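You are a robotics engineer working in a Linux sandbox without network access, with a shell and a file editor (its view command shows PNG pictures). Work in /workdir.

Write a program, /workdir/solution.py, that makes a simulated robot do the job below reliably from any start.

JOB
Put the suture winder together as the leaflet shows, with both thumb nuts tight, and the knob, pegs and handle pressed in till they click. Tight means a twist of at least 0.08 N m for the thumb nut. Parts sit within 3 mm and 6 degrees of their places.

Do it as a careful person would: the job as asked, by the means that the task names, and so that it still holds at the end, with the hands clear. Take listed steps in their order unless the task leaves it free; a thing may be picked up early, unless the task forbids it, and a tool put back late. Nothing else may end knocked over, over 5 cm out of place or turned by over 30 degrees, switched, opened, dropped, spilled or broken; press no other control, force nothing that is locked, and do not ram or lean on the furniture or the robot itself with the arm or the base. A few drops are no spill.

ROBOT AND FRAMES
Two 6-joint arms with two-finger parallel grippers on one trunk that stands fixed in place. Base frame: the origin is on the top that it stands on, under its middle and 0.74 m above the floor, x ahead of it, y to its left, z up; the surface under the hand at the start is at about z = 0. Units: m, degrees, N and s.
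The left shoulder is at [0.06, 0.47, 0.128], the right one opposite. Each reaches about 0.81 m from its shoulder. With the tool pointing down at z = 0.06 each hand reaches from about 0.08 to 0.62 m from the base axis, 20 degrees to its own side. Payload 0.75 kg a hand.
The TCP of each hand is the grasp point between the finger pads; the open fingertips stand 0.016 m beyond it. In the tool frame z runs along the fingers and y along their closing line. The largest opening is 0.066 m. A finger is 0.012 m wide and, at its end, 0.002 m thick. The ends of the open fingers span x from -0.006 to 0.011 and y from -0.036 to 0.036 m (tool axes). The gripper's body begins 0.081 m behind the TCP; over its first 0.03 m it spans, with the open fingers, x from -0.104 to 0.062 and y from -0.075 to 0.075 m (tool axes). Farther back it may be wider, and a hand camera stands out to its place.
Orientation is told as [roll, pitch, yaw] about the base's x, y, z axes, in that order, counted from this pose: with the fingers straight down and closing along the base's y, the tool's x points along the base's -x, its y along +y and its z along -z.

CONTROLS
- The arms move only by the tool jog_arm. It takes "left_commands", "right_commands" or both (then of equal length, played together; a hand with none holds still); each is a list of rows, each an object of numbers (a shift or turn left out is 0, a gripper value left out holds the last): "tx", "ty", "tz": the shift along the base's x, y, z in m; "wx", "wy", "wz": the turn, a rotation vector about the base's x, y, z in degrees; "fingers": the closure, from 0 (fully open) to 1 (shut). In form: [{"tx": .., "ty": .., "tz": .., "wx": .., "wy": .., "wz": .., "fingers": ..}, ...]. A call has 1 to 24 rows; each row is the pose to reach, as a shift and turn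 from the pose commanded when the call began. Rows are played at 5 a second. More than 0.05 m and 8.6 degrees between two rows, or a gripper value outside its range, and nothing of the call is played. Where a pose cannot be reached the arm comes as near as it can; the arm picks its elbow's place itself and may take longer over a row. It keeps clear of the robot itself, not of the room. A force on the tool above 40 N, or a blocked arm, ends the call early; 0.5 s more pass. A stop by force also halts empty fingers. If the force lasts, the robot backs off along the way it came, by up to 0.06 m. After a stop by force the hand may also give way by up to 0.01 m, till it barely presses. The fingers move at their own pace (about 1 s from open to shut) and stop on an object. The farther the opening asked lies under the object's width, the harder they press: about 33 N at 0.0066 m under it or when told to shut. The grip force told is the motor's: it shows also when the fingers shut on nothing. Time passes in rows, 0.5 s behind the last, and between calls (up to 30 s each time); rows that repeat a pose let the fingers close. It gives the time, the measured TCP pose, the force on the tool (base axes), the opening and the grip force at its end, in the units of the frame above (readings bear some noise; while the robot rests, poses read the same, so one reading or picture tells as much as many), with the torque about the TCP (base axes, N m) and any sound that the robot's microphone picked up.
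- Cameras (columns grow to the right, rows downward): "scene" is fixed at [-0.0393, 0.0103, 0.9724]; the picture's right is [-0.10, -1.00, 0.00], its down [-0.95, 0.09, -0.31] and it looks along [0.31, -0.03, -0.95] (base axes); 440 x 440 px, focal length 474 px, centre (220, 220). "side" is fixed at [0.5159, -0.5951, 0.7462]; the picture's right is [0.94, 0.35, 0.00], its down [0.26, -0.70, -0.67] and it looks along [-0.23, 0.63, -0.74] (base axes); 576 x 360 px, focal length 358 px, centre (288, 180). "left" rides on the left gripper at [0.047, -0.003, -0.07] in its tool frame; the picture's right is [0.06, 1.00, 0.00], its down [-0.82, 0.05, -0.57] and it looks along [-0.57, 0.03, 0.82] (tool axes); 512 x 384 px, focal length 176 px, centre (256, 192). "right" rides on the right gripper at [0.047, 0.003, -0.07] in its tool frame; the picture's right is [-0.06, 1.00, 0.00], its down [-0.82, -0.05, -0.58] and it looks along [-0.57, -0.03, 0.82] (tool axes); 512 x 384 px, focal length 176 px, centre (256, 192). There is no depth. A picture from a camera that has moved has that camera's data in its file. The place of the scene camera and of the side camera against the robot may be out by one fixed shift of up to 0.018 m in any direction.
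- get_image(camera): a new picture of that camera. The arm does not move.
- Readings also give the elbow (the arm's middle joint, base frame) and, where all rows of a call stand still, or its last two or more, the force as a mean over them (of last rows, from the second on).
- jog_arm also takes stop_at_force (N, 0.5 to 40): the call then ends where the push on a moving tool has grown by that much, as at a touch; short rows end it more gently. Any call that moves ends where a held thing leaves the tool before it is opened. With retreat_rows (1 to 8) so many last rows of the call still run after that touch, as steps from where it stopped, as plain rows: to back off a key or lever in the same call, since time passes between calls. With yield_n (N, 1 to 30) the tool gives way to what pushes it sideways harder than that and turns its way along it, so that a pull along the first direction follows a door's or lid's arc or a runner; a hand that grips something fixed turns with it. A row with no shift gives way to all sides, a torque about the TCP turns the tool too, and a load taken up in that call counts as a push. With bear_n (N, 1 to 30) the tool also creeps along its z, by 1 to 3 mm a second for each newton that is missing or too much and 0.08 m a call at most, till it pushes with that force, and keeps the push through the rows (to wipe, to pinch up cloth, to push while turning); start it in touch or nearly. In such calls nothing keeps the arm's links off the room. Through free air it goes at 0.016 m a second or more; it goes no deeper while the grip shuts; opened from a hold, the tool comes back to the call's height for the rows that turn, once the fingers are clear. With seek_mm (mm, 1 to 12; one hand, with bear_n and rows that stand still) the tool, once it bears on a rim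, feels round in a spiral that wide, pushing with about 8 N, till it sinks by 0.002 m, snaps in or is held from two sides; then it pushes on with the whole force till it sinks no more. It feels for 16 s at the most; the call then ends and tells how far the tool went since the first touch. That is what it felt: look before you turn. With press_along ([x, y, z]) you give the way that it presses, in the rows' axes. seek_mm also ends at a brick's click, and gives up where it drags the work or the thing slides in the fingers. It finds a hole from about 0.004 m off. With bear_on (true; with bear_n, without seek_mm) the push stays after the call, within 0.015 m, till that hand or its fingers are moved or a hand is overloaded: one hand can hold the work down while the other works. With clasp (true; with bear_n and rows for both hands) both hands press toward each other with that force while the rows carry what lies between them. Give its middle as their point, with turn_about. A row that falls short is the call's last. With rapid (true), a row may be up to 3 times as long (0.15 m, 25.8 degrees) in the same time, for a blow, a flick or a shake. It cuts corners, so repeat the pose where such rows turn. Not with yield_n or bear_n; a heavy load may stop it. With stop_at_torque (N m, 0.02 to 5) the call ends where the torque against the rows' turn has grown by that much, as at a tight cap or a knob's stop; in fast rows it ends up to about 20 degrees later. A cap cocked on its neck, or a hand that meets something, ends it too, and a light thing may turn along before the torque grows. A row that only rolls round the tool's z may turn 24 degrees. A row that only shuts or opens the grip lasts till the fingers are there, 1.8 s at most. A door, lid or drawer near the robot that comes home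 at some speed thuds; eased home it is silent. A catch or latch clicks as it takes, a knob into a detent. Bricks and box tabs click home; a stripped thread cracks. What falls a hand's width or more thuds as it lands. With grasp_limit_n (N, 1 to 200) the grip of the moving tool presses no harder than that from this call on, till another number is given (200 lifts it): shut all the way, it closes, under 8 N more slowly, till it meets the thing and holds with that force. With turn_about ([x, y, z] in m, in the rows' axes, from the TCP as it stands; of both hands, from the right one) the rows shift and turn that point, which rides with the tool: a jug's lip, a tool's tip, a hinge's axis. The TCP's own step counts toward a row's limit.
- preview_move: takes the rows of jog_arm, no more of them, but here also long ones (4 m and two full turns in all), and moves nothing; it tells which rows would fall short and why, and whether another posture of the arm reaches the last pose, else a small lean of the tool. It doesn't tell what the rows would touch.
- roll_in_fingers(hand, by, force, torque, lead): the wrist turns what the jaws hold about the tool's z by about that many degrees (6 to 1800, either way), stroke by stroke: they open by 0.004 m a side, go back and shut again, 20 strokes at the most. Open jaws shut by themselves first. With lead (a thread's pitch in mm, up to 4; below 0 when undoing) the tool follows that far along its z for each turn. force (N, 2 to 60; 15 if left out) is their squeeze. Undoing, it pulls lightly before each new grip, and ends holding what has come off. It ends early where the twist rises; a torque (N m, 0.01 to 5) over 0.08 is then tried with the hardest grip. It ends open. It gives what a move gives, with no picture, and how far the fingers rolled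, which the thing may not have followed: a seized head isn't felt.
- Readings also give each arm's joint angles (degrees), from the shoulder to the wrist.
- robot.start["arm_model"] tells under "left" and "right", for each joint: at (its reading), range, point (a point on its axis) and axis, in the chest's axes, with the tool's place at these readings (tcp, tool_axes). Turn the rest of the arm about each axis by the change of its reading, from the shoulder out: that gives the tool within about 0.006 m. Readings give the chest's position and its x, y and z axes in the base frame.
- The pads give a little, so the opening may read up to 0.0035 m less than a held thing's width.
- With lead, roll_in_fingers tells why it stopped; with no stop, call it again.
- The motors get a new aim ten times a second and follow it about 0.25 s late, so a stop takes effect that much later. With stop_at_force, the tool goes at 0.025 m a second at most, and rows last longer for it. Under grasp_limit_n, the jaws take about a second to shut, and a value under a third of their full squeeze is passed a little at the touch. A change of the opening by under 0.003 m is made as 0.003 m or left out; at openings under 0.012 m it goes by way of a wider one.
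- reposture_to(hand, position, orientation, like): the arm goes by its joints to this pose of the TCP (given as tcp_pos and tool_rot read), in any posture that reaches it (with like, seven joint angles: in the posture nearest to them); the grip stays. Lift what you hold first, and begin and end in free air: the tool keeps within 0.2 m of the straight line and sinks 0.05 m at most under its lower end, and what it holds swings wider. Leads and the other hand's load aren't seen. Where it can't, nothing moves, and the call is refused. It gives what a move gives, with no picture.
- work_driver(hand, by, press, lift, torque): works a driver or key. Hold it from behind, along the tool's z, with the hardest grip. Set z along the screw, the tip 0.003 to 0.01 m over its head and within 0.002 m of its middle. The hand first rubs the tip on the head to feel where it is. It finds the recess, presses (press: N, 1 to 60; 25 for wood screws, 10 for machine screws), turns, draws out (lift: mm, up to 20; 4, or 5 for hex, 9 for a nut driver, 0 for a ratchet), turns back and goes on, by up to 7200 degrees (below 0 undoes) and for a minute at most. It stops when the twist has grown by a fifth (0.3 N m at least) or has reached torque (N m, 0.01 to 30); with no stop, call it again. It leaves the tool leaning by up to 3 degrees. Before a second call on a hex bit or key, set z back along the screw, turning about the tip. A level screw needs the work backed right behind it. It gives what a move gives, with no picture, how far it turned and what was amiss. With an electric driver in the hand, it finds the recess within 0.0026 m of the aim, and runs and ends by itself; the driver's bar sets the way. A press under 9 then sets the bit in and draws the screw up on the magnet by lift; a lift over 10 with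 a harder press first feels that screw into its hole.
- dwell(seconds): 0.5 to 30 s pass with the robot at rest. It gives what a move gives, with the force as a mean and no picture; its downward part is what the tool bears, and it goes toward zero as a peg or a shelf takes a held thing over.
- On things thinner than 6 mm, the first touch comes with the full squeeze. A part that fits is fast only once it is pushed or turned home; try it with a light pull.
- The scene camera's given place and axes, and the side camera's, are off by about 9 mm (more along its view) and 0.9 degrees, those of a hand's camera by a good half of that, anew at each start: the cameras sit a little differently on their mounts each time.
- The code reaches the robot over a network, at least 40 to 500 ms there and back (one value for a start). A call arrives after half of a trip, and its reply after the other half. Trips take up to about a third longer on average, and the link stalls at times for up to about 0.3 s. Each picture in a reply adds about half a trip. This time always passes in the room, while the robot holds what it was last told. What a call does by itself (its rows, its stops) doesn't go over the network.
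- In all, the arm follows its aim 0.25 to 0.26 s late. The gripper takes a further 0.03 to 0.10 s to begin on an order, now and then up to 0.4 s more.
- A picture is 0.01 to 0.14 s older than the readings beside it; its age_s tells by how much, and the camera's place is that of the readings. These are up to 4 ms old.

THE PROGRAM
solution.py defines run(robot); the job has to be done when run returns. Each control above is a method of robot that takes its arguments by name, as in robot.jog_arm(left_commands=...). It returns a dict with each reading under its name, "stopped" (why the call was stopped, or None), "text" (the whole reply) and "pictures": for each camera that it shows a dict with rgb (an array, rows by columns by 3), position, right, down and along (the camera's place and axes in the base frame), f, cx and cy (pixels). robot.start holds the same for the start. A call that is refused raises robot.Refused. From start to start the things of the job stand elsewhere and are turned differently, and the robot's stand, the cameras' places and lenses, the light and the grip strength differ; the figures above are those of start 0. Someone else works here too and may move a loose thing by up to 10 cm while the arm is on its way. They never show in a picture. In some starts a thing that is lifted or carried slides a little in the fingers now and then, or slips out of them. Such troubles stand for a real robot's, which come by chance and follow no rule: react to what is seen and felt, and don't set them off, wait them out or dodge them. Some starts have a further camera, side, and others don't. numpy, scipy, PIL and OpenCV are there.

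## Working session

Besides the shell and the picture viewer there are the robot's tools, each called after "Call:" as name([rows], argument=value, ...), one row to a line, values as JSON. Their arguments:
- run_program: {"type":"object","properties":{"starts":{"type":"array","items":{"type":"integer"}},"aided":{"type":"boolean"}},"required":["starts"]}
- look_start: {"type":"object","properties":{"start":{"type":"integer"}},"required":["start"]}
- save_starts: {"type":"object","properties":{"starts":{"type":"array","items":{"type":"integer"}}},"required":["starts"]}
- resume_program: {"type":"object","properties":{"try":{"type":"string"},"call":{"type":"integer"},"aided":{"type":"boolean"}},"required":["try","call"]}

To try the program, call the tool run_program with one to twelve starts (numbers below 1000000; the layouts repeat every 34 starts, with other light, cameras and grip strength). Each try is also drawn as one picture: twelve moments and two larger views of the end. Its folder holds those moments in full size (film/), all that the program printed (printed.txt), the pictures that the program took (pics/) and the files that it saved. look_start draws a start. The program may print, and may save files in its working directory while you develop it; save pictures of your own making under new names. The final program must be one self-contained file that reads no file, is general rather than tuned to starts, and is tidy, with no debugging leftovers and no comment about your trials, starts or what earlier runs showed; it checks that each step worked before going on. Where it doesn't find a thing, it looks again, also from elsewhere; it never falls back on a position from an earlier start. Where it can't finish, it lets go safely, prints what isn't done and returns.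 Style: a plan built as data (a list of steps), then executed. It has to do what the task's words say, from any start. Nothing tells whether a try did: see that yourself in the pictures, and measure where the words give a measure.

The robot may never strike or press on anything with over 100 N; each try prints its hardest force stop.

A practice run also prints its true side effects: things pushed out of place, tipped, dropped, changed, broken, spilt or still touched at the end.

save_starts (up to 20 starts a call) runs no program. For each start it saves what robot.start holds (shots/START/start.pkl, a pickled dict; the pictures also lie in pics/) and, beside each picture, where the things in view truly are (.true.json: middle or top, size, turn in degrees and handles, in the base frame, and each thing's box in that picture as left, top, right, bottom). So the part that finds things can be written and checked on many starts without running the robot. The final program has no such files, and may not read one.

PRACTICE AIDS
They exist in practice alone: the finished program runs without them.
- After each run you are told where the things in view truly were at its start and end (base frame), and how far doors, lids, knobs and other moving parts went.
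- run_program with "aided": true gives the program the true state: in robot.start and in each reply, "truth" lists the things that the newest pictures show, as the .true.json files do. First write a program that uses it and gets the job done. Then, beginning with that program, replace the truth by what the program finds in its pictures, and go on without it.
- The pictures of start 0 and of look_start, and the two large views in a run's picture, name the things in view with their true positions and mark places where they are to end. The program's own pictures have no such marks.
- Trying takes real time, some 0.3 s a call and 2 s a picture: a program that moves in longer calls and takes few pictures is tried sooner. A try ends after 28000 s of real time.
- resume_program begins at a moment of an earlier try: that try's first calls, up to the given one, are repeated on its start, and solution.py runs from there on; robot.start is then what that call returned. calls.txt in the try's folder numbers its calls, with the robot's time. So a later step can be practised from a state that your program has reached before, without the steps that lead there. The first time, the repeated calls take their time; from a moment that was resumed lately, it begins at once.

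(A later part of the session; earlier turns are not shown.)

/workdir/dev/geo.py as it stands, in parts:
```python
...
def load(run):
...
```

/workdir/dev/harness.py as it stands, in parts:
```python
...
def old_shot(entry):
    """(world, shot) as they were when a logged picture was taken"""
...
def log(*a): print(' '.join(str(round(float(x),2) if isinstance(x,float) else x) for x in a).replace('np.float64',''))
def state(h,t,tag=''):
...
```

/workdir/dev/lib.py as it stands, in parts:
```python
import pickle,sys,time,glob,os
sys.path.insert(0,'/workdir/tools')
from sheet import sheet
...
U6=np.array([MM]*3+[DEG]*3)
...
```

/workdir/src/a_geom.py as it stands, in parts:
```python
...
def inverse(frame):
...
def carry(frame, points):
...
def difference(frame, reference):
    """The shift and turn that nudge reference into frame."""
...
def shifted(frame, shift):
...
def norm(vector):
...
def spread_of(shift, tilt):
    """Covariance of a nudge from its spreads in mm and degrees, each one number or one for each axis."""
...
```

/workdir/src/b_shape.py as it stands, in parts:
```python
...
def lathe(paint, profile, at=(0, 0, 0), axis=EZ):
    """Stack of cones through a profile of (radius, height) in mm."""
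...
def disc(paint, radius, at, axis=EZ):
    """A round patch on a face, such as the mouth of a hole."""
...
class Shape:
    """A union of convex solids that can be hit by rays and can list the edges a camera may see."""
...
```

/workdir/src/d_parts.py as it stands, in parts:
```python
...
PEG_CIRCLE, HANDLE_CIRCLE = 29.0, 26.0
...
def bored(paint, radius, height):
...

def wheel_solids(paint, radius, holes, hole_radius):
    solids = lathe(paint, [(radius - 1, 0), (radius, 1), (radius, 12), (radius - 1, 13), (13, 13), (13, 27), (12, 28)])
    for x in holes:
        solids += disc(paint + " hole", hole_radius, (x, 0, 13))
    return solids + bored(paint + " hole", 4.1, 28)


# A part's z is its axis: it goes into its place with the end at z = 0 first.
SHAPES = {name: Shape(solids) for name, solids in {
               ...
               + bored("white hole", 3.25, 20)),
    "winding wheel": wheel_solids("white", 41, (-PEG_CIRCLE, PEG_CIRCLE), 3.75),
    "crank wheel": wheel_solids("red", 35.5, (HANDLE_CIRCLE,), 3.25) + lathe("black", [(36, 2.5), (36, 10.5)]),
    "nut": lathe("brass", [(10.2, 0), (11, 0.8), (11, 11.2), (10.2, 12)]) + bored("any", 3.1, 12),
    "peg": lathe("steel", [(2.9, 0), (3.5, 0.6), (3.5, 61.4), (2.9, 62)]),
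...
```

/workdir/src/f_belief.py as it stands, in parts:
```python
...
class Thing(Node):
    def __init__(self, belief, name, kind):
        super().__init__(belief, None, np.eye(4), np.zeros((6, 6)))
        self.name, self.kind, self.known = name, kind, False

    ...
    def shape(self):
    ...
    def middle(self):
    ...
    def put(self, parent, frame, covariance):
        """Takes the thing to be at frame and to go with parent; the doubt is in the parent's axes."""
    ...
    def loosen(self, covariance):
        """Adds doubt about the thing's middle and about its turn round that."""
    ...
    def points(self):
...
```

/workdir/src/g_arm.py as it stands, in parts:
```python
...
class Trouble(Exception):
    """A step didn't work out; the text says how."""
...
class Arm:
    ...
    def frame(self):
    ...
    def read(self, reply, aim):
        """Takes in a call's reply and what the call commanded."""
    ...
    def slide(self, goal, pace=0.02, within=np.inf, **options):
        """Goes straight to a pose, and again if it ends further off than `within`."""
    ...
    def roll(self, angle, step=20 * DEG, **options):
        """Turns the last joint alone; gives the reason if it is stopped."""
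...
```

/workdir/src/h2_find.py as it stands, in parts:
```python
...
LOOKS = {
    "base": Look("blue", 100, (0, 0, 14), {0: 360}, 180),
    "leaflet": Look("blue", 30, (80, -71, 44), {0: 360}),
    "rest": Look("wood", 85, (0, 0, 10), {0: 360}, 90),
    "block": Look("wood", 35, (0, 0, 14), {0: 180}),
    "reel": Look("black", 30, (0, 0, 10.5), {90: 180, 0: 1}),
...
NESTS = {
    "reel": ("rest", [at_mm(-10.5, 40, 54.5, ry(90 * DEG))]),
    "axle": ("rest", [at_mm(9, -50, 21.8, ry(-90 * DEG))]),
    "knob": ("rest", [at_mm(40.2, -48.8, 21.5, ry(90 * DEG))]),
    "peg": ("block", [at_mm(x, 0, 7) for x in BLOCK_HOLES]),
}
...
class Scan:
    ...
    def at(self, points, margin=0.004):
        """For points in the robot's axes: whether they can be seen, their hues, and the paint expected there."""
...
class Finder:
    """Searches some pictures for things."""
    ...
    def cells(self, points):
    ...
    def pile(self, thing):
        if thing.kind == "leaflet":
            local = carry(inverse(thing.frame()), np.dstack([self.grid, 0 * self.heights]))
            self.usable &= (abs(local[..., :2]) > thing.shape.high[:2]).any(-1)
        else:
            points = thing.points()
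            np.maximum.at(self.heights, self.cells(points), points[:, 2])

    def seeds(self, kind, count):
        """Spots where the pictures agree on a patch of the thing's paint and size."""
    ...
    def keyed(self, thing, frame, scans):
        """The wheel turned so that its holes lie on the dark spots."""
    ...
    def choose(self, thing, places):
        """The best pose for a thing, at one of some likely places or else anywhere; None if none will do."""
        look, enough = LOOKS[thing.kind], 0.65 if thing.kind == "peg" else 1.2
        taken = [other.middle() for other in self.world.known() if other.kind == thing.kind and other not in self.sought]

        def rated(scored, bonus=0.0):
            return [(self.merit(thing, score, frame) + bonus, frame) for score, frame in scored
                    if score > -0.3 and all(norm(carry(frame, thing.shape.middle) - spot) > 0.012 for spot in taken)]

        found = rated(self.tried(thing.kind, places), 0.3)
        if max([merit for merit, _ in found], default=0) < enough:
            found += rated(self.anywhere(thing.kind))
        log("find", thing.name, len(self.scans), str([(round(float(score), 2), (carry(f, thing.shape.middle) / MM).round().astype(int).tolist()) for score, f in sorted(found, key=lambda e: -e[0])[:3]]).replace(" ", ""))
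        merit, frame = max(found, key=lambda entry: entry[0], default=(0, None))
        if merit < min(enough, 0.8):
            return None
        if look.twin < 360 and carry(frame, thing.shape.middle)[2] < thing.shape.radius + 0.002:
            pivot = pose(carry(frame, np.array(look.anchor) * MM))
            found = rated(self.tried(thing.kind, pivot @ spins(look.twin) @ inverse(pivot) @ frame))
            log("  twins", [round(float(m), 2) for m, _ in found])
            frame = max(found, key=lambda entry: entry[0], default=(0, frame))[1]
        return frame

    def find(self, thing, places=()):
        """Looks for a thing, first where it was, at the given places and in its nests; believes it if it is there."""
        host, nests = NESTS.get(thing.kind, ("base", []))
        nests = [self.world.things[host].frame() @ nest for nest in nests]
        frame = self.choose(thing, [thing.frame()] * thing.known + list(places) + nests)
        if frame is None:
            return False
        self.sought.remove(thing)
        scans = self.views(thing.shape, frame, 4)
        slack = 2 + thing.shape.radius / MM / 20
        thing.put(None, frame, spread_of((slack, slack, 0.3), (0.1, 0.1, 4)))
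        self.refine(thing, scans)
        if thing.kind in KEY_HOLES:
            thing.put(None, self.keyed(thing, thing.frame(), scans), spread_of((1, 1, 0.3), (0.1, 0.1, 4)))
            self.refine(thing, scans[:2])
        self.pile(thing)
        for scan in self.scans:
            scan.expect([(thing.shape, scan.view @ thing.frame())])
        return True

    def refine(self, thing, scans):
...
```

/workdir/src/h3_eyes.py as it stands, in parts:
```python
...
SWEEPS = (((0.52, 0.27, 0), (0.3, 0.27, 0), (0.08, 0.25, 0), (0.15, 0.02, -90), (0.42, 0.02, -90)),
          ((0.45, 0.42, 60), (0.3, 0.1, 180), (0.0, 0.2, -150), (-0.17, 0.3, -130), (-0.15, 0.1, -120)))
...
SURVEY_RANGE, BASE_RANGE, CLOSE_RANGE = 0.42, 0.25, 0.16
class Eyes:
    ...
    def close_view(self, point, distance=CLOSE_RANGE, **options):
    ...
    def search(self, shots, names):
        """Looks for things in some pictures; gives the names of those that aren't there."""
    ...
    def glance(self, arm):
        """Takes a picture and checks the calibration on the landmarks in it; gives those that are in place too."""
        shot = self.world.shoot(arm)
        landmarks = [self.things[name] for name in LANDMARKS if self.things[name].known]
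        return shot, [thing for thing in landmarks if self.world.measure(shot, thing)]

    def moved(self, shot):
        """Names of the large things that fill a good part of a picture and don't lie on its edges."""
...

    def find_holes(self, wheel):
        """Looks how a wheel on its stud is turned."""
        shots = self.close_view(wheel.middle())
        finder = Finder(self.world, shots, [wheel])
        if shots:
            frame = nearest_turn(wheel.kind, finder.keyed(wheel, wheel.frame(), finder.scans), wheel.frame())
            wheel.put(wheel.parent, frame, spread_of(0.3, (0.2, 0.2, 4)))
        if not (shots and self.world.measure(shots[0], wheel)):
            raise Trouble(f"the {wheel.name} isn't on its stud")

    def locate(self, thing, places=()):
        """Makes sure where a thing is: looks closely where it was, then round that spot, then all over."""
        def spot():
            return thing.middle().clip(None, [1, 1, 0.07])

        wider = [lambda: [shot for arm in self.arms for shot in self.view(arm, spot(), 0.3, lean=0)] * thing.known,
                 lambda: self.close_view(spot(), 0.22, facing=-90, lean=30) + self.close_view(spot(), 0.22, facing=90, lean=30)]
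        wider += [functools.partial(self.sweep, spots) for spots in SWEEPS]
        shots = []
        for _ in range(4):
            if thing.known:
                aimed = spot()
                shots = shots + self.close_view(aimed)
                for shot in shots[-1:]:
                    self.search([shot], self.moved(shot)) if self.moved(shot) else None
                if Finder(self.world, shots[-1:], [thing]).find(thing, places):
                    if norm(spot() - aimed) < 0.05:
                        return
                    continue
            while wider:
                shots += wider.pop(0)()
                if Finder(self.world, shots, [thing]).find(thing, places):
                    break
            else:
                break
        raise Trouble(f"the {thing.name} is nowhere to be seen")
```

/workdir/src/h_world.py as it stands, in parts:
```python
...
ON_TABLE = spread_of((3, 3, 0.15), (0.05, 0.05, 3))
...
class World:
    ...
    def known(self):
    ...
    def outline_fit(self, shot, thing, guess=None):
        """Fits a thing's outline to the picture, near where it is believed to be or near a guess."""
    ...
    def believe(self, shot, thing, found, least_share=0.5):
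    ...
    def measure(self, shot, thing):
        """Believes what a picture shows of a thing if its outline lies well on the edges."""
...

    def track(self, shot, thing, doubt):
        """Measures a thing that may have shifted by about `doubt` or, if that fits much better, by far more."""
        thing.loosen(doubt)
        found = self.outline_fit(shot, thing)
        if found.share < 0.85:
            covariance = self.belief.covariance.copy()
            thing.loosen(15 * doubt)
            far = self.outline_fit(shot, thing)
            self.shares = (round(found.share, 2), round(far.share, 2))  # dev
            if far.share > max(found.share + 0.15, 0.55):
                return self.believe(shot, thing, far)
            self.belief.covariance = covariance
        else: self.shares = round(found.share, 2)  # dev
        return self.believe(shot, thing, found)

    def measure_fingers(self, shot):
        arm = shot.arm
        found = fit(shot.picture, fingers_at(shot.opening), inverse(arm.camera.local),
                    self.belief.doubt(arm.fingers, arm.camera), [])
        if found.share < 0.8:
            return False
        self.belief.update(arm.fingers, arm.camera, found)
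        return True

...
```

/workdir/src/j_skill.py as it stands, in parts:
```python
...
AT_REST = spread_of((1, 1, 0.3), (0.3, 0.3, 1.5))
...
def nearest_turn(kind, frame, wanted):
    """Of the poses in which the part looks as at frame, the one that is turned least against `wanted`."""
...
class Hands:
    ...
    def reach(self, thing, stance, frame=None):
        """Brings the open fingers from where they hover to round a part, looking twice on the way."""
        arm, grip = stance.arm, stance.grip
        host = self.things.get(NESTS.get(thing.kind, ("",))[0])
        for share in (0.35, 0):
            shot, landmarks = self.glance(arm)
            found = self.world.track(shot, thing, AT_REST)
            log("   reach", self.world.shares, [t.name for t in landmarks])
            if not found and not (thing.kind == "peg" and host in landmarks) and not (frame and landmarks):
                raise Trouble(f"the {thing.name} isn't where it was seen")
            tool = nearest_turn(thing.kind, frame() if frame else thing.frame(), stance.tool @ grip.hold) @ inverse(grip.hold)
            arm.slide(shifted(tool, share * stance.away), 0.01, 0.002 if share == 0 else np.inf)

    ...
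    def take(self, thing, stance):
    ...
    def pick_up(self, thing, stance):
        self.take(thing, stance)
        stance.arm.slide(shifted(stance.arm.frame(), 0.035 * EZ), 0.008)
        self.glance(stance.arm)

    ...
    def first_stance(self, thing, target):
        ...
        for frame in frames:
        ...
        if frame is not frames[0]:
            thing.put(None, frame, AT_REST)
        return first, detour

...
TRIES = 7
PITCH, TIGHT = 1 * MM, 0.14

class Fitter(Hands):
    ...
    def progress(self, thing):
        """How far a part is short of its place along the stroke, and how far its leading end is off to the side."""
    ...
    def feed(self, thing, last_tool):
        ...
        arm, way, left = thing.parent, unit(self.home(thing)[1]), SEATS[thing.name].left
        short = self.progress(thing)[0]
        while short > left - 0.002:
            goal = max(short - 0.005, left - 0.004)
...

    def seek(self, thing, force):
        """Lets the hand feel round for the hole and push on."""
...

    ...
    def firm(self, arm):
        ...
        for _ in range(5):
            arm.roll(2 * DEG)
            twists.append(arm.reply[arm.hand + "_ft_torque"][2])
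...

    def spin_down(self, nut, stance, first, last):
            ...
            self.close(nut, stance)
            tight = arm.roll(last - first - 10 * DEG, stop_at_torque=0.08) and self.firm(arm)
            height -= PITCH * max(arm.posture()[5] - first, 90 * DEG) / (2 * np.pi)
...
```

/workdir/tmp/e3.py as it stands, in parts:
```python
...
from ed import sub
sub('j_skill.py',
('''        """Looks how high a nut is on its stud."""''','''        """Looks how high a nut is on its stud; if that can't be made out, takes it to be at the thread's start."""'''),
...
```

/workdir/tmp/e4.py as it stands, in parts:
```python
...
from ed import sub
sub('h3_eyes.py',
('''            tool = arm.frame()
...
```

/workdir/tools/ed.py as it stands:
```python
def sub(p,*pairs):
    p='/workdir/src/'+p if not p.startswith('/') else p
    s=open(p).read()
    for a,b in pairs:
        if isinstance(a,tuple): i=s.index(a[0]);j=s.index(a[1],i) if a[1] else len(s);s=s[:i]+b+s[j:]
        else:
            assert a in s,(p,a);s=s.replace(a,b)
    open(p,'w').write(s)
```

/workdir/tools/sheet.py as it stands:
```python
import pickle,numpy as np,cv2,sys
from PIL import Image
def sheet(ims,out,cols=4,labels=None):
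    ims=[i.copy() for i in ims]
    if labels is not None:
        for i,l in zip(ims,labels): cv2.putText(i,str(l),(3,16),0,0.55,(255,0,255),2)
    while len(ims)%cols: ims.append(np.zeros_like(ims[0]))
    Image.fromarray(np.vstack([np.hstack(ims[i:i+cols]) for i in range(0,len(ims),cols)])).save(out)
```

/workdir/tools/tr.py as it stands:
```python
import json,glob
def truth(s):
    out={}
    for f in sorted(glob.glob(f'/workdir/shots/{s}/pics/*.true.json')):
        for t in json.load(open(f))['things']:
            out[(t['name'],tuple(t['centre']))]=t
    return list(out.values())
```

View /workdir/tmp/a.png

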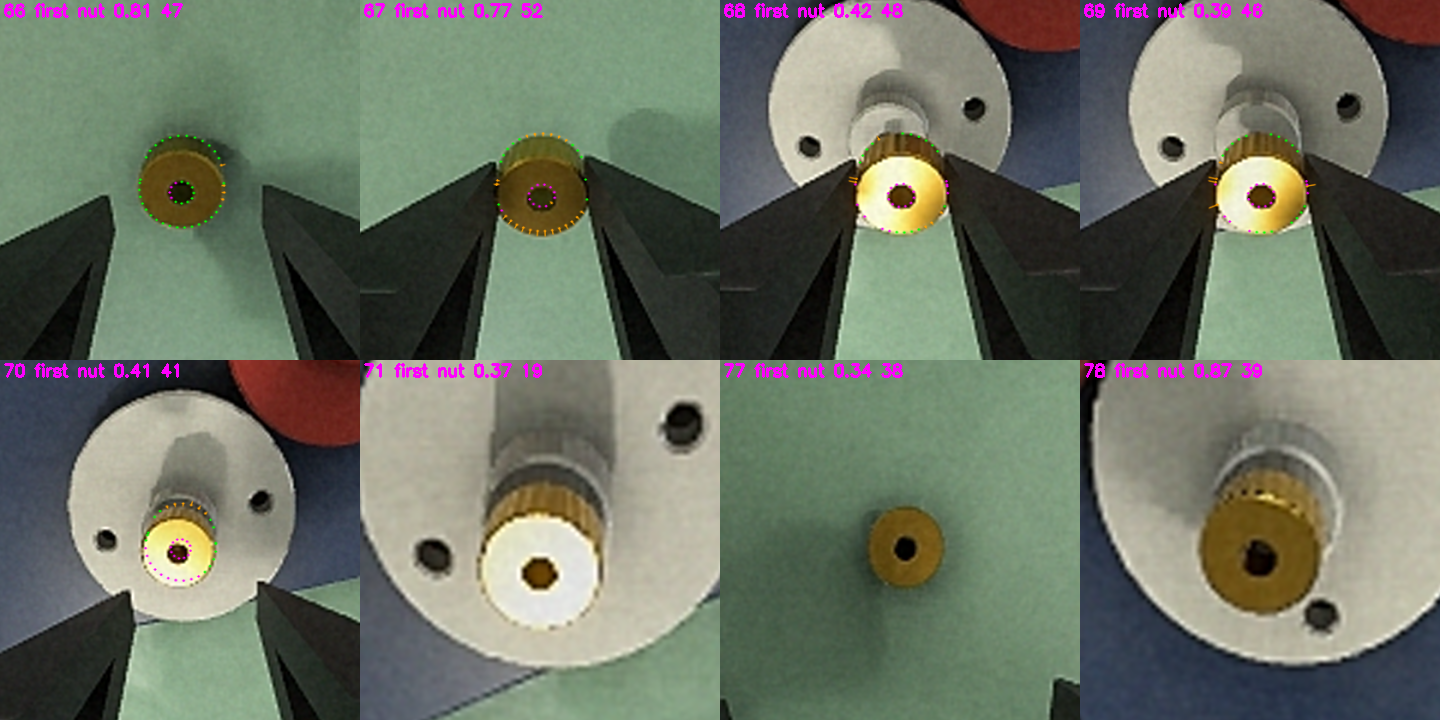

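```bash
cd /workdir; cat > tmp/m1.py <<'EOF'
exec(open('/workdir/dev/lib.py').read());exec(open('/workdir/dev/harness.py').read())
E=[]
for r in('028_start0','028_start2','028_start12','026_start3'):
    L=pickle.load(open(f'/workdir/runs/{r}/log.pkl','rb'));E+=[e for e in L['shots'] if e[0]=='crank wheel'][1:]
    del L
E=[old_shot(e) for e in E]
def wheel(R,Rt,hub,hole,bev=1,H=28):
    s=lathe('red',[(R-bev,0),(R,bev),(R,2.5),(min(Rt,R)-.3,2.5),(min(Rt,R)-.3,10.5),(R,10.5),(R,13-bev),(R-bev,13),(hub,13),(hub,H-1),(hub-1,H)])
    return Shape(s+disc('red hole',hole,(26,0,13))+bored('red hole',4.1,H)+lathe('black',[(Rt,2.5),(Rt,10.5)]))
def test(tag,sh):
    SHAPES['crank wheel']=sh;out=[]
    for w,s in E:
        t=w.things['crank wheel'];c=w.belief.covariance.copy();t.loosen(spread_of((.7,.7,.5),(.5,.5,2)));f=w.outline_fit(s,t);w.belief.covariance=c
        if f.share>.35: out.append((f.share,f.points,(norm(f.frame[:3,3])-norm((inverse(s.frame())@t.frame())[:3,3]))/MM))
    print(tag,len(out),np.mean(out,0))
test('old',SHAPES['crank wheel'])
for R in(35,35.5,36):
    for dt in(-.3,-1): test((R,dt),wheel(R,R+dt,13,3.25))
for hub in(12.5,13.3): test(('hub',hub),wheel(35.5,35.2,hub,3.25))
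for hole in(3,3.5): test(('hole',hole),wheel(35.5,35.2,13,hole))
EOF
python3 tmp/m1.py; python3 dev/show.py 028_start0 '109:crank wheel:70:r,108:crank wheel:70:r,107:crank wheel:70:r'
```

```text
old 37 [ 0.71 85.84 -0.46]
(35, -0.3) 37 [  0.79 142.03  -2.14]
(35, -1) 37 [  0.79 144.08  -2.13]
(35.5, -0.3) 37 [  0.84 141.81  -0.88]
(35.5, -1) 37 [  0.84 143.84  -0.87]
(36, -0.3) 38 [  0.84 141.82   0.47]
(36, -1) 38 [  0.84 143.55   0.47]
('hub', 12.5) 37 [  0.85 140.73  -0.92]
('hub', 13.3) 37 [  0.83 141.95  -0.9 ]
('hole', 3) 37 [  0.84 141.62  -0.93]
('hole', 3.5) 37 [  0.84 141.76  -0.86]
```

View /workdir/tmp/a.png

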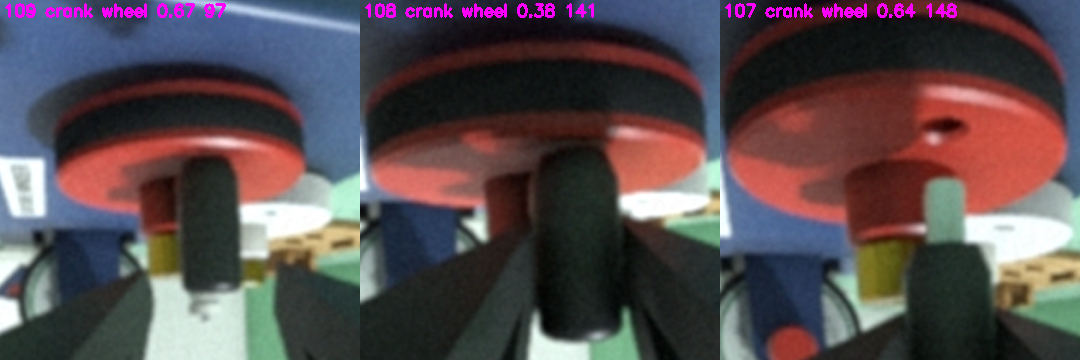

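```bash
cd /workdir; cat > tmp/e5.py <<'EOF'
import sys; sys.path.insert(0,'/workdir/tools')
from ed import sub
sub('d_parts.py',
(('def wheel_solids','# A part'),'''def wheel_solids(paint, rim, holes, hole_radius):
    """A disc with the given profile of its rim, a hub, and holes."""
    solids = lathe(paint, rim + [(12.8, 13), (12.8, 27), (12, 28)]) + bored(paint + " hole", 4.1, 28)
    return solids + [solid for x in holes for solid in disc(paint + " hole", hole_radius, (x, 0, 13))]


'''),
(('    "winding wheel": wheel_solids','    "nut": lathe'),'''    "winding wheel": wheel_solids("white", [(40, 0), (41, 1), (41, 12), (40, 13)], (-PEG_CIRCLE, PEG_CIRCLE), 3.75),
    "crank wheel": (wheel_solids("red", [(35, 0), (35.9, 1), (35.9, 2.5), (35, 2.5), (35, 10.5), (35.9, 10.5),
                                         (35.9, 12), (35, 13)], (HANDLE_CIRCLE,), 3.25)
                    + lathe("black", [(35.6, 2.5), (35.6, 10.5)])),
'''))
sub('h2_find.py',
('''            points = thing.points()
            np.maximum.at(self.heights, self.cells(points), points[:, 2])
''','''            points = thing.points()
            np.maximum.at(self.heights, self.cells(points), points[:, 2])
            self.usable[self.cells(points)] &= thing.shape.radius > 0.04
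'''),
(('        look, enough = LOOKS','        def rated'),'''        look, enough = LOOKS[thing.kind], 0.65 if thing.kind == "peg" else 0.8
        taken = [other.middle() for other in self.world.known() if other.kind == thing.kind and other not in self.sought]

'''),
('all(norm(carry(frame, thing.shape.middle) - spot) > 0.012 for spot in taken)','all(norm((carry(frame, thing.shape.middle) - spot)[:2]) > 0.016 for spot in taken)'),
('default=0) < enough:','default=0) < 2.2 * enough:'),
('if merit < min(enough, 0.8):','if merit < enough:'),
('''        nests = [self.world.things[host].frame() @ nest for nest in nests]
''','''        host = self.world.things[host]
        nests = [host.frame() @ nest for nest in nests if host.known]
'''),
('''        thing.put(None, frame, spread_of((slack, slack, 0.3), (0.1, 0.1, 4)))
''','''        nest = next((nest for nest in nests if norm(carry(nest, thing.shape.middle) - carry(frame, thing.shape.middle)) < 0.01), None)
        if nest is not None and thing.kind == "peg":
            frame, slack = nest, 0.7
        thing.put(None if nest is None else host, frame, spread_of((slack, slack, 0.3), (0.1, 0.1, 4)))
'''))
sub('h_world.py',
(('    def track(self','    def measure_fingers'),'''    def track(self, shot, thing, doubt, far_doubt=None):
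        """Measures a thing that may have shifted by about `doubt` or, if that fits much better, by far more."""
        thing.loosen(doubt)
        found = self.outline_fit(shot, thing)
        self.shares = round(found.share, 2)  # dev
        if found.points > 12 and found.share < 0.8:
            covariance = self.belief.covariance.copy()
            thing.loosen(15 * doubt if far_doubt is None else far_doubt)
            far = self.outline_fit(shot, thing)
            self.shares = (round(found.share, 2), round(far.share, 2))  # dev
            if far.share > max(found.share + 0.15, 0.55 if far_doubt is None else 0.7):
                log("   shifted", thing.name, self.shares, difference(far.frame, found.frame) / U6)
                return self.believe(shot, thing, far)
            self.belief.covariance = covariance
        return self.believe(shot, thing, found)

'''))
sub('f_belief.py',('self.name, self.kind, self.known = name, kind, False','self.name, self.kind, self.known, self.looks = name, kind, False, 0'))
sub('h3_eyes.py',
('if self.world.measure(shot, thing)]','if self.world.track(shot, thing, 0 * ON_TABLE, ON_TABLE)]'),
(('    def find_holes',None),'''    def find_holes(self, wheel):
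        """Looks from two sides how a wheel on its stud is turned."""
        shots = [shot for facing in (-90, 30) for shot in self.close_view(wheel.middle(), facing=facing, lean=0)]
        if any("base" in self.moved(shot) for shot in shots):
            self.locate(self.things["base"])
        elif shots:
            finder = Finder(self.world, shots, [wheel])
            frame = nearest_turn(wheel.kind, finder.keyed(wheel, wheel.frame(), finder.scans), wheel.frame())
            log("   holes", difference(frame, wheel.frame())[5] / DEG)
            wheel.put(wheel.parent, frame, spread_of(0.3, (0.2, 0.2, 4)))
            finder.refine(wheel, finder.scans)

    def look_at(self, thing):
        """A close picture of where a thing is believed to be, from another side each time."""
        facing, thing.looks = 110 * thing.looks if thing.looks else None, thing.looks + 1
        shots = self.close_view(thing.middle().clip(None, [1, 1, 0.07]), max(CLOSE_RANGE, 1.5 * thing.shape.radius),
                                facing=facing)
        for shot in shots:
            if names := self.moved(shot):
                self.search(shots, names)
        return shots

    def locate(self, thing, places=()):
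        """Makes sure where a thing is: looks closely where it was, then round that spot, then all over."""
        def round_spot(distance, lean):
            spot = thing.middle() * [1, 1, 0]
            return [shot for facing in (-90, 90) * thing.known
                    for shot in self.close_view(spot, distance, facing=facing, lean=lean)]

        wider = [functools.partial(round_spot, 0.25, 15), functools.partial(round_spot, 0.36, 0)]
        wider += [functools.partial(self.sweep, spots) for spots in SWEEPS]
        hosts, shots = [self.things[NESTS[thing.kind][0]]] if thing.kind in NESTS else [], []
        for _ in range(4):
            if thing.known:
                aimed, close = thing.middle(), self.look_at(thing)
                shots += close
                if close and Finder(self.world, close, [thing]).find(thing, places):
                    if norm(thing.middle() - aimed) < 0.05:
                        return
                    continue
            while wider:
                shots += wider.pop(0)()
                self.search(shots, [host.name for host in hosts])
                if Finder(self.world, shots, [thing]).find(thing, places):
                    break
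            else:
                break
        raise Trouble(f"the {thing.name} is nowhere to be seen")
'''))
sub('j_skill.py',
('''        arm, grip = stance.arm, stance.grip
        host = self.things.get(NESTS.get(thing.kind, ("",))[0])
''','''        arm, grip = stance.arm, stance.grip
'''),
('not (thing.kind == "peg" and host in landmarks)','not (thing.kind == "peg" and thing.parent in landmarks)'),
('''        self.take(thing, stance)
        stance.arm.slide(shifted(stance.arm.frame(), 0.035 * EZ), 0.008)
''','''        nest = thing.parent
        self.take(thing, stance)
        stance.arm.slide(shifted(stance.arm.frame(), 0.035 * EZ), 0.008)
        if nest:
            nest.loosen(0.2 * ON_TABLE)
'''),
('''            thing.put(None, frame, AT_REST)
''','''            thing.put(thing.parent, frame, AT_REST)
'''),
(('''        short = self.progress(thing)[0]
        while short > left''','    def seek'),'''        short, lead = self.progress(thing)[0], 0.0
        while short > left - 0.002:
            goal = max(short - 0.005, left - 0.004) - lead
            arm.slide(shifted(last_tool, -goal * way), 0.0025, learn=False)
            before, short = short, self.progress(thing)[0]
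            state(self, thing, "   feed")
            if before - short > 0.25 * (before - goal):
                lead = 0.0
            elif lead or -arm.force @ way > 9:
                return short < left + 0.003
            else:
                lead = 0.002
        return True

'''),
('PITCH, TIGHT = 1 * MM, 0.14','PITCH, TIGHT = 1 * MM, 0.125'),
('arm.roll(2 * DEG)','arm.roll(2.5 * DEG)'),
('last - first - 10 * DEG','last - first - 12 * DEG'),
)
EOF
python3 tmp/e5.py; python3 -c "exec(open('/workdir/dev/lib.py').read())"
```

```text
(no output)
```

Call:
run_program(starts=[1,4,5,9,10,14], aided=true)

```text
start 1: the program ran to its end; ended at 953 s after 583 calls; force stops 0; side effects: none; picture: runs/029_start1/film.png
truly, at the start (base frame, m): winder base middle [0.351, 0.006, 0.04], turned -98.0 degrees; yellow line reel middle [0.41, 0.369, 0.055], turned -49.0 degrees; reel axle middle [0.319, 0.392, 0.022], turned -169.0 degrees; guide roller middle [0.217, 0.171, 0.01], turned 59.0 degrees; winding wheel middle [0.122, 0.062, 0.014], turned 81.0 degrees; crank wheel middle [0.046, -0.157, 0.014], turned -132.0 degrees; axle knob middle [0.323, 0.317, 0.022], turned -178.0 degrees; thumb nut middle [0.175, -0.241, 0.006], turned -93.0 degrees; thumb nut middle [0.328, -0.405, 0.006], turned -163.0 degrees; winding peg middle [0.346, -0.204, 0.038], turned -107.0 degrees; winding peg middle [0.334, -0.247, 0.038], turned -107.0 degrees; crank handle middle [0.156, -0.147, 0.008], turned -154.0 degrees; peg block middle [0.333, -0.247, 0.009], turned -107.0 degrees; spool rest middle [0.37, 0.368, 0.017], turned -88.0 degrees; leaflet middle [0.583, 0.008, 0.133], turned -91.0 degrees
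truly, at the end (base frame, m): winder base middle [0.351, 0.006, 0.04], turned -98.0 degrees; yellow line reel middle [0.389, 0.088, 0.061], turned -8.0 degrees; reel axle middle [0.388, 0.09, 0.066], turned -8.0 degrees; guide roller middle [0.306, 0.101, 0.062], turned 123.0 degrees; winding wheel middle [0.312, -0.019, 0.032], turned -97.0 degrees; crank wheel middle [0.351, -0.087, 0.032], turned -100.0 degrees; axle knob middle [0.384, 0.061, 0.066], turned -8.0 degrees; thumb nut middle [0.312, -0.019, 0.053], turned -174.0 degrees; thumb nut middle [0.35, -0.087, 0.053], turned 111.0 degrees; winding peg middle [0.309, -0.048, 0.052], turned 114.0 degrees; winding peg middle [0.316, 0.01, 0.052], turned -45.0 degrees; crank handle middle [0.346, -0.111, 0.043], turned -72.0 degrees; spool rest middle [0.37, 0.368, 0.017], turned -88.0 degrees; peg block middle [0.332, -0.248, 0.009], turned -106.0 degrees
Mishap with the second nut: the fingers didn't shut squarely on the second nut.
calls 583 shots 127 real 572 cpu 78

start 4: the program ran to its end; ended at 980 s after 576 calls; force stops 0; side effects: none; picture: runs/029_start4/film.png
truly, at the start (base frame, m): winder base middle [0.406, -0.024, 0.04], turned -101.0 degrees; yellow line reel middle [0.433, 0.325, 0.055], turned -43.0 degrees; reel axle middle [0.341, 0.338, 0.022], turned -163.0 degrees; guide roller middle [0.211, -0.061, 0.01], turned -115.0 degrees; winding wheel middle [0.47, -0.319, 0.014], turned 48.0 degrees; crank wheel middle [0.183, -0.142, 0.014], turned 73.0 degrees; axle knob middle [0.352, 0.264, 0.022], turned -172.0 degrees; thumb nut middle [0.193, -0.279, 0.006], turned 41.0 degrees; thumb nut middle [0.143, 0.025, 0.006], turned 125.0 degrees;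 winding peg middle [0.316, -0.267, 0.038], turned -91.0 degrees; winding peg middle [0.315, -0.312, 0.038], turned -91.0 degrees; crank handle middle [0.247, -0.307, 0.008], turned 131.0 degrees; peg block middle [0.315, -0.312, 0.009], turned -91.0 degrees; spool rest middle [0.394, 0.32, 0.017], turned -82.0 degrees; leaflet middle [0.632, -0.015, 0.133], turned -90.0 degrees
truly, at the end (base frame, m): winder base middle [0.406, -0.024, 0.04], turned -101.0 degrees; yellow line reel middle [0.448, 0.056, 0.061], turned -11.0 degrees; reel axle middle [0.447, 0.058, 0.066], turned -11.0 degrees; guide roller middle [0.366, 0.073, 0.062], turned 33.0 degrees; winding wheel middle [0.366, -0.046, 0.032], turned -101.0 degrees; crank wheel middle [0.4, -0.116, 0.032], turned -103.0 degrees; axle knob middle [0.441, 0.029, 0.066], turned 169.0 degrees; thumb nut middle [0.366, -0.047, 0.053], turned -128.0 degrees; thumb nut middle [0.4, -0.117, 0.053], turned 134.0 degrees; winding peg middle [0.36, -0.074, 0.052], turned -58.0 degrees; winding peg middle [0.315, -0.312, 0.038], turned -91.0 degrees; crank handle middle [0.247, -0.307, 0.008], turned 131.0 degrees; peg block middle [0.315, -0.312, 0.009], turned -91.0 degrees; spool rest middle [0.394, 0.32, 0.017], turned -82.0 degrees
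Mishap with the handle: no hand can take the handle where it lies.
Mishap with the handle: no hand can take the handle where it lies.
Mishap with the handle: no hand can take the handle where it lies.
Mishap with the handle: no hand can take the handle where it lies.
Giving (dev goes on): the handle won't go into its place
Mishap with the first peg: no hand can take the first peg where it lies.
Mishap with the first peg: no hand can take the first peg where it lies.
Mishap with the first peg: no hand can take the first peg where it lies.
Mishap with the first peg: no hand can take the first peg where it lies.
Giving (dev goes on): the first peg won't go into its place
calls 576 shots 123 real 553 cpu 66

start 5: the program ran to its end; ended at 1081 s after 658 calls; force stops 0; side effects: none; picture: runs/029_start5/film.png
truly, at the start (base frame, m): winder base middle [0.255, -0.032, 0.04], turned 102.0 degrees; yellow line reel middle [0.286, 0.266, 0.055], turned -33.0 degrees; reel axle middle [0.193, 0.262, 0.022], turned -153.0 degrees; guide roller middle [0.406, 0.091, 0.01], turned 26.0 degrees; winding wheel middle [0.448, -0.04, 0.014], turned -171.0 degrees; crank wheel middle [0.428, -0.44, 0.014], turned -161.0 degrees; axle knob middle [0.218, 0.192, 0.022], turned -162.0 degrees; thumb nut middle [0.157, -0.249, 0.006], turned 17.0 degrees; thumb nut middle [0.573, -0.257, 0.006], turned 37.0 degrees; winding peg middle [0.429, -0.26, 0.038], turned -70.0 degrees; crank handle middle [0.268, -0.295, 0.008], turned -64.0 degrees; spool rest middle [0.248, 0.254, 0.017], turned -72.0 degrees; peg block middle [0.444, -0.303, 0.009], turned -70.0 degrees; leaflet middle [0.632, -0.015, 0.133], turned -90.0 degrees
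truly, at the end (base frame, m): winder base middle [0.255, -0.032, 0.04], turned 102.0 degrees; yellow line reel middle [0.251, -0.123, 0.061], turned -168.0 degrees; reel axle middle [0.25, -0.125, 0.066], turned -168.0 degrees; guide roller middle [0.331, -0.105, 0.062], turned 89.0 degrees; winding wheel middle [0.283, 0.004, 0.032], turned -77.0 degrees; crank wheel middle [0.224, 0.055, 0.032], turned 102.0 degrees; axle knob middle [0.244, -0.096, 0.066], turned -168.0 degrees; thumb nut middle [0.283, 0.005, 0.053], turned -94.0 degrees; thumb nut middle [0.224, 0.055, 0.053], turned 76.0 degrees; winding peg middle [0.287, -0.071, 0.018], turned -126.0 degrees; crank handle middle [0.219, 0.08, 0.043], turned 123.0 degrees; peg block middle [0.444, -0.302, 0.009], turned -70.0 degrees; spool rest middle [0.25, 0.254, 0.017], turned -71.0 degrees
Mishap with the first peg: the first peg sticks.
Mishap with the first peg: no hand can take the first peg where it lies.
Mishap with the first peg: no hand can take the first peg where it lies.
Giving (dev goes on): the first peg won't go into its place
calls 658 shots 135 real 632 cpu 76

start 9: the program ran to its end; ended at 1125 s after 627 calls; force stops 1, the hardest at 40 N; side effects: none; picture: runs/029_start9/film.png
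truly, at the start (base frame, m): winder base middle [0.31, 0.021, 0.04], turned -11.0 degrees; yellow line reel middle [0.431, 0.291, 0.055], turned -73.0 degrees; reel axle middle [0.356, 0.348, 0.022], turned 167.0 degrees; guide roller middle [0.112, 0.085, 0.01], turned 49.0 degrees; winding wheel middle [0.396, -0.191, 0.014], turned 148.0 degrees; crank wheel middle [0.398, -0.405, 0.014], turned 94.0 degrees; axle knob middle [0.33, 0.278, 0.022], turned 158.0 degrees; thumb nut middle [0.193, -0.17, 0.006], turned -1.0 degrees; thumb nut middle [0.287, -0.131, 0.006], turned 35.0 degrees; winding peg middle [0.267, -0.23, 0.038], turned -105.0 degrees; winding peg middle [0.255, -0.274, 0.038], turned -105.0 degrees; crank handle middle [0.032, -0.163, 0.008], turned 119.0 degrees; peg block middle [0.255, -0.274, 0.009], turned -105.0 degrees; spool rest middle [0.394, 0.306, 0.017], turned -112.0 degrees; leaflet middle [0.629, -0.021, 0.133], turned -89.0 degrees
truly, at the end (base frame, m): winder base middle [0.312, 0.022, 0.04], turned -12.0 degrees; yellow line reel middle [0.23, 0.066, 0.061], turned 77.0 degrees; reel axle middle [0.215, 0.068, 0.066], turned -102.0 degrees; guide roller middle [0.214, -0.016, 0.062], turned -113.0 degrees; winding wheel middle [0.334, -0.018, 0.032], turned -12.0 degrees; crank wheel middle [0.404, 0.015, 0.032], turned -12.0 degrees; axle knob middle [0.257, 0.05, 0.026], turned 79.0 degrees; thumb nut middle [0.405, 0.015, 0.053], turned 83.0 degrees; thumb nut middle [0.334, -0.018, 0.053], turned 166.0 degrees; winding peg middle [0.363, -0.024, 0.052], turned 169.0 degrees; winding peg middle [0.306, -0.013, 0.052], turned 20.0 degrees; crank handle middle [0.429, 0.009, 0.043], turned -65.0 degrees; peg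 block middle [0.254, -0.275, 0.009], turned -105.0 degrees; spool rest middle [0.395, 0.306, 0.017], turned -111.0 degrees
Mishap with the axle: the axle sticks.
Mishap with the axle: the axle sticks.
Mishap with the knob: no hand can take the knob where it lies.
Mishap with the knob: no hand can take the knob where it lies.
Mishap with the knob: no hand can take the knob where it lies.
Giving (dev goes on): the knob won't go into its place
Mishap with the first nut: the fingers didn't shut squarely on the first nut.
calls 627 shots 128 real 624 cpu 62

start 10: the program ran to its end; ended at 2822 s after 1302 calls; force stops 5, the hardest at 62 N; side effects: none; picture: runs/029_start10/film.png
truly, at the start (base frame, m): winder base middle [0.274, 0.014, 0.04], turned -77.0 degrees; yellow line reel middle [0.0, -0.22, 0.055], turned 123.0 degrees; reel axle middle [0.086, -0.255, 0.022], turned 3.0 degrees; guide roller middle [0.286, -0.249, 0.01], turned -129.0 degrees; winding wheel middle [-0.022, 0.322, 0.014], turned 101.0 degrees; crank wheel middle [0.148, 0.313, 0.014], turned -32.0 degrees; axle knob middle [0.093, -0.181, 0.022], turned -6.0 degrees; thumb nut middle [-0.01, 0.191, 0.006], turned -175.0 degrees; thumb nut middle [-0.246, 0.353, 0.006], turned 87.0 degrees; crank handle middle [0.007, 0.124, 0.008], turned 4.0 degrees; peg block middle [0.11, 0.174, 0.009], turned 101.0 degrees; spool rest middle [0.039, -0.224, 0.017], turned 84.0 degrees
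truly, at the end (base frame, m): winder base middle [0.274, 0.014, 0.04], turned -77.0 degrees; yellow line reel middle [0.301, -0.439, 0.045], turned 0.0 degrees; reel axle middle [0.086, -0.255, 0.022], turned 2.0 degrees; guide roller middle [0.286, -0.249, 0.01], turned -129.0 degrees; winding wheel middle [-0.026, 0.318, 0.014], turned 102.0 degrees; crank wheel middle [0.148, 0.313, 0.014], turned -32.0 degrees; axle knob middle [0.093, -0.181, 0.022], turned -6.0 degrees; thumb nut middle [0.191, 0.216, 0.006], turned -136.0 degrees; thumb nut middle [-0.249, 0.352, 0.006], turned 88.0 degrees; winding peg middle [0.23, 0.007, 0.018], turned -2.0 degrees; winding peg middle [0.153, 0.023, 0.004], turned -169.0 degrees; crank handle middle [0.007, 0.12, 0.008], turned 4.0 degrees
or the left arm.
Skipping a view: there is no free way for the left arm.
Mishap with the second nut: there is no free way for the left arm.
Skipping a view: there is no free way for the left arm.
Mishap with the second nut: there is no free way for the left arm.
Mishap with the second nut: the second nut won't go into its place.
Mishap with the second nut: there is no free way for the left arm.
Skipping a view: there is no free way for the left arm.
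Skipping a view: there is no free way for the left arm.
Mishap with the second nut: there is no free way for the left arm.
Skipping a view: there is no free way for the left arm.
Mishap with the second nut: there is no free way for the left arm.
Skipping a view: there is no free way for the left arm.
Mishap with the second nut: there is no free way for the left arm.
Mishap with the second nut: the second nut won't go into its place.
Giving (dev goes on): the second nut won't get tight
The left hand isn't clear: there is no place to put the second nut down.
The right hand isn't clear: there is no place to put the reel down.
Mishap with the handle: there is no free way for the left arm.
Mishap with the handle: there is no free way for the left arm.
Mishap with the handle: there is no free way for the left arm.
Mishap with the handle: there is no free way for the left arm.
Giving (dev goes on): the handle won't go into its place
The left hand isn't clear: there is no free way for the left arm.
The right hand isn't clear: there is no place to put the reel down.
Skipping a view: there is no free way for the left arm.
Skipping a view: there is no free way for the left arm.
Skipping a view: there is no free way for the left arm.
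Mishap with the first peg: the reel slipped out of the right hand.
Mishap with the first peg: no hand can take the first peg where it lies.
Skipping a view: there is no free way for the right arm.
Mishap with the first peg: no hand can take the first peg where it lies.
Mishap with the first peg: no hand can take the first peg where it lies.
Giving (dev goes on): the first peg won't go into its place
Skipping a view: there is no free way for the left arm.
Skipping a view: there is no free way for the left arm.
Skipping a view: there is no free way for the right arm.
Mishap with the second peg: the second peg is nowhere to be seen.
Mishap with the second peg: the second peg is nowhere to be seen.
Giving (dev goes on): the second peg won't go into its place
calls 1302 shots 415 real 1312 cpu 316

start 14: the program ran to its end; ended at 998 s after 558 calls; force stops 0; side effects: none; picture: runs/029_start14/film.png
truly, at the start (base frame, m): winder base middle [0.283, -0.052, 0.04], turned 7.0 degrees; yellow line reel middle [0.419, 0.21, 0.055], turned -75.0 degrees; reel axle middle [0.348, 0.27, 0.022], turned 165.0 degrees; guide roller middle [0.396, 0.369, 0.01], turned 175.0 degrees; winding wheel middle [0.426, -0.246, 0.014], turned -106.0 degrees; crank wheel middle [0.129, -0.267, 0.014], turned 12.0 degrees; axle knob middle [0.318, 0.202, 0.022], turned 156.0 degrees; thumb nut middle [0.315, -0.191, 0.006], turned -142.0 degrees; winding peg middle [0.313, -0.258, 0.038], turned -90.0 degrees; winding peg middle [0.312, -0.303, 0.038], turned -90.0 degrees; crank handle middle [0.19, -0.386, 0.008], turned -75.0 degrees; spool rest middle [0.383, 0.227, 0.017], turned -114.0 degrees; leaflet middle [0.62, -0.018, 0.133], turned -90.0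 degrees; peg block middle [0.312, -0.303, 0.009], turned -90.0 degrees
truly, at the end (base frame, m): winder base middle [0.283, -0.052, 0.04], turned 7.0 degrees; yellow line reel middle [0.194, -0.038, 0.061], turned -83.0 degrees; reel axle middle [0.193, -0.038, 0.066], turned 97.0 degrees; guide roller middle [0.203, -0.121, 0.062], turned -79.0 degrees; winding wheel middle [0.317, -0.083, 0.032], turned 6.0 degrees; crank wheel middle [0.374, -0.03, 0.032], turned 8.0 degrees; axle knob middle [0.222, -0.034, 0.066], turned -83.0 degrees; thumb nut middle [0.317, -0.083, 0.053], turned -9.0 degrees; thumb nut middle [0.374, -0.029, 0.053], turned 148.0 degrees; winding peg middle [0.346, -0.08, 0.052], turned -137.0 degrees; winding peg middle [0.289, -0.086, 0.052], turned -8.0 degrees; crank handle middle [0.19, -0.386, 0.008], turned -75.0 degrees; peg block middle [0.312, -0.303, 0.009], turned -90.0 degrees; spool rest middle [0.382, 0.227, 0.017], turned -114.0 degrees
Mishap with the second nut: the second nut isn't where it was seen.
Mishap with the second nut: the second nut isn't where it was seen.
Mishap with the handle: no hand can take the handle where it lies.
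Mishap with the handle: no hand can take the handle where it lies.
Mishap with the handle: no hand can take the handle where it lies.
Mishap with the handle: no hand can take the handle where it lies.
Giving (dev goes on): the handle won't go into its place
calls 558 shots 124 real 575 cpu 68
```

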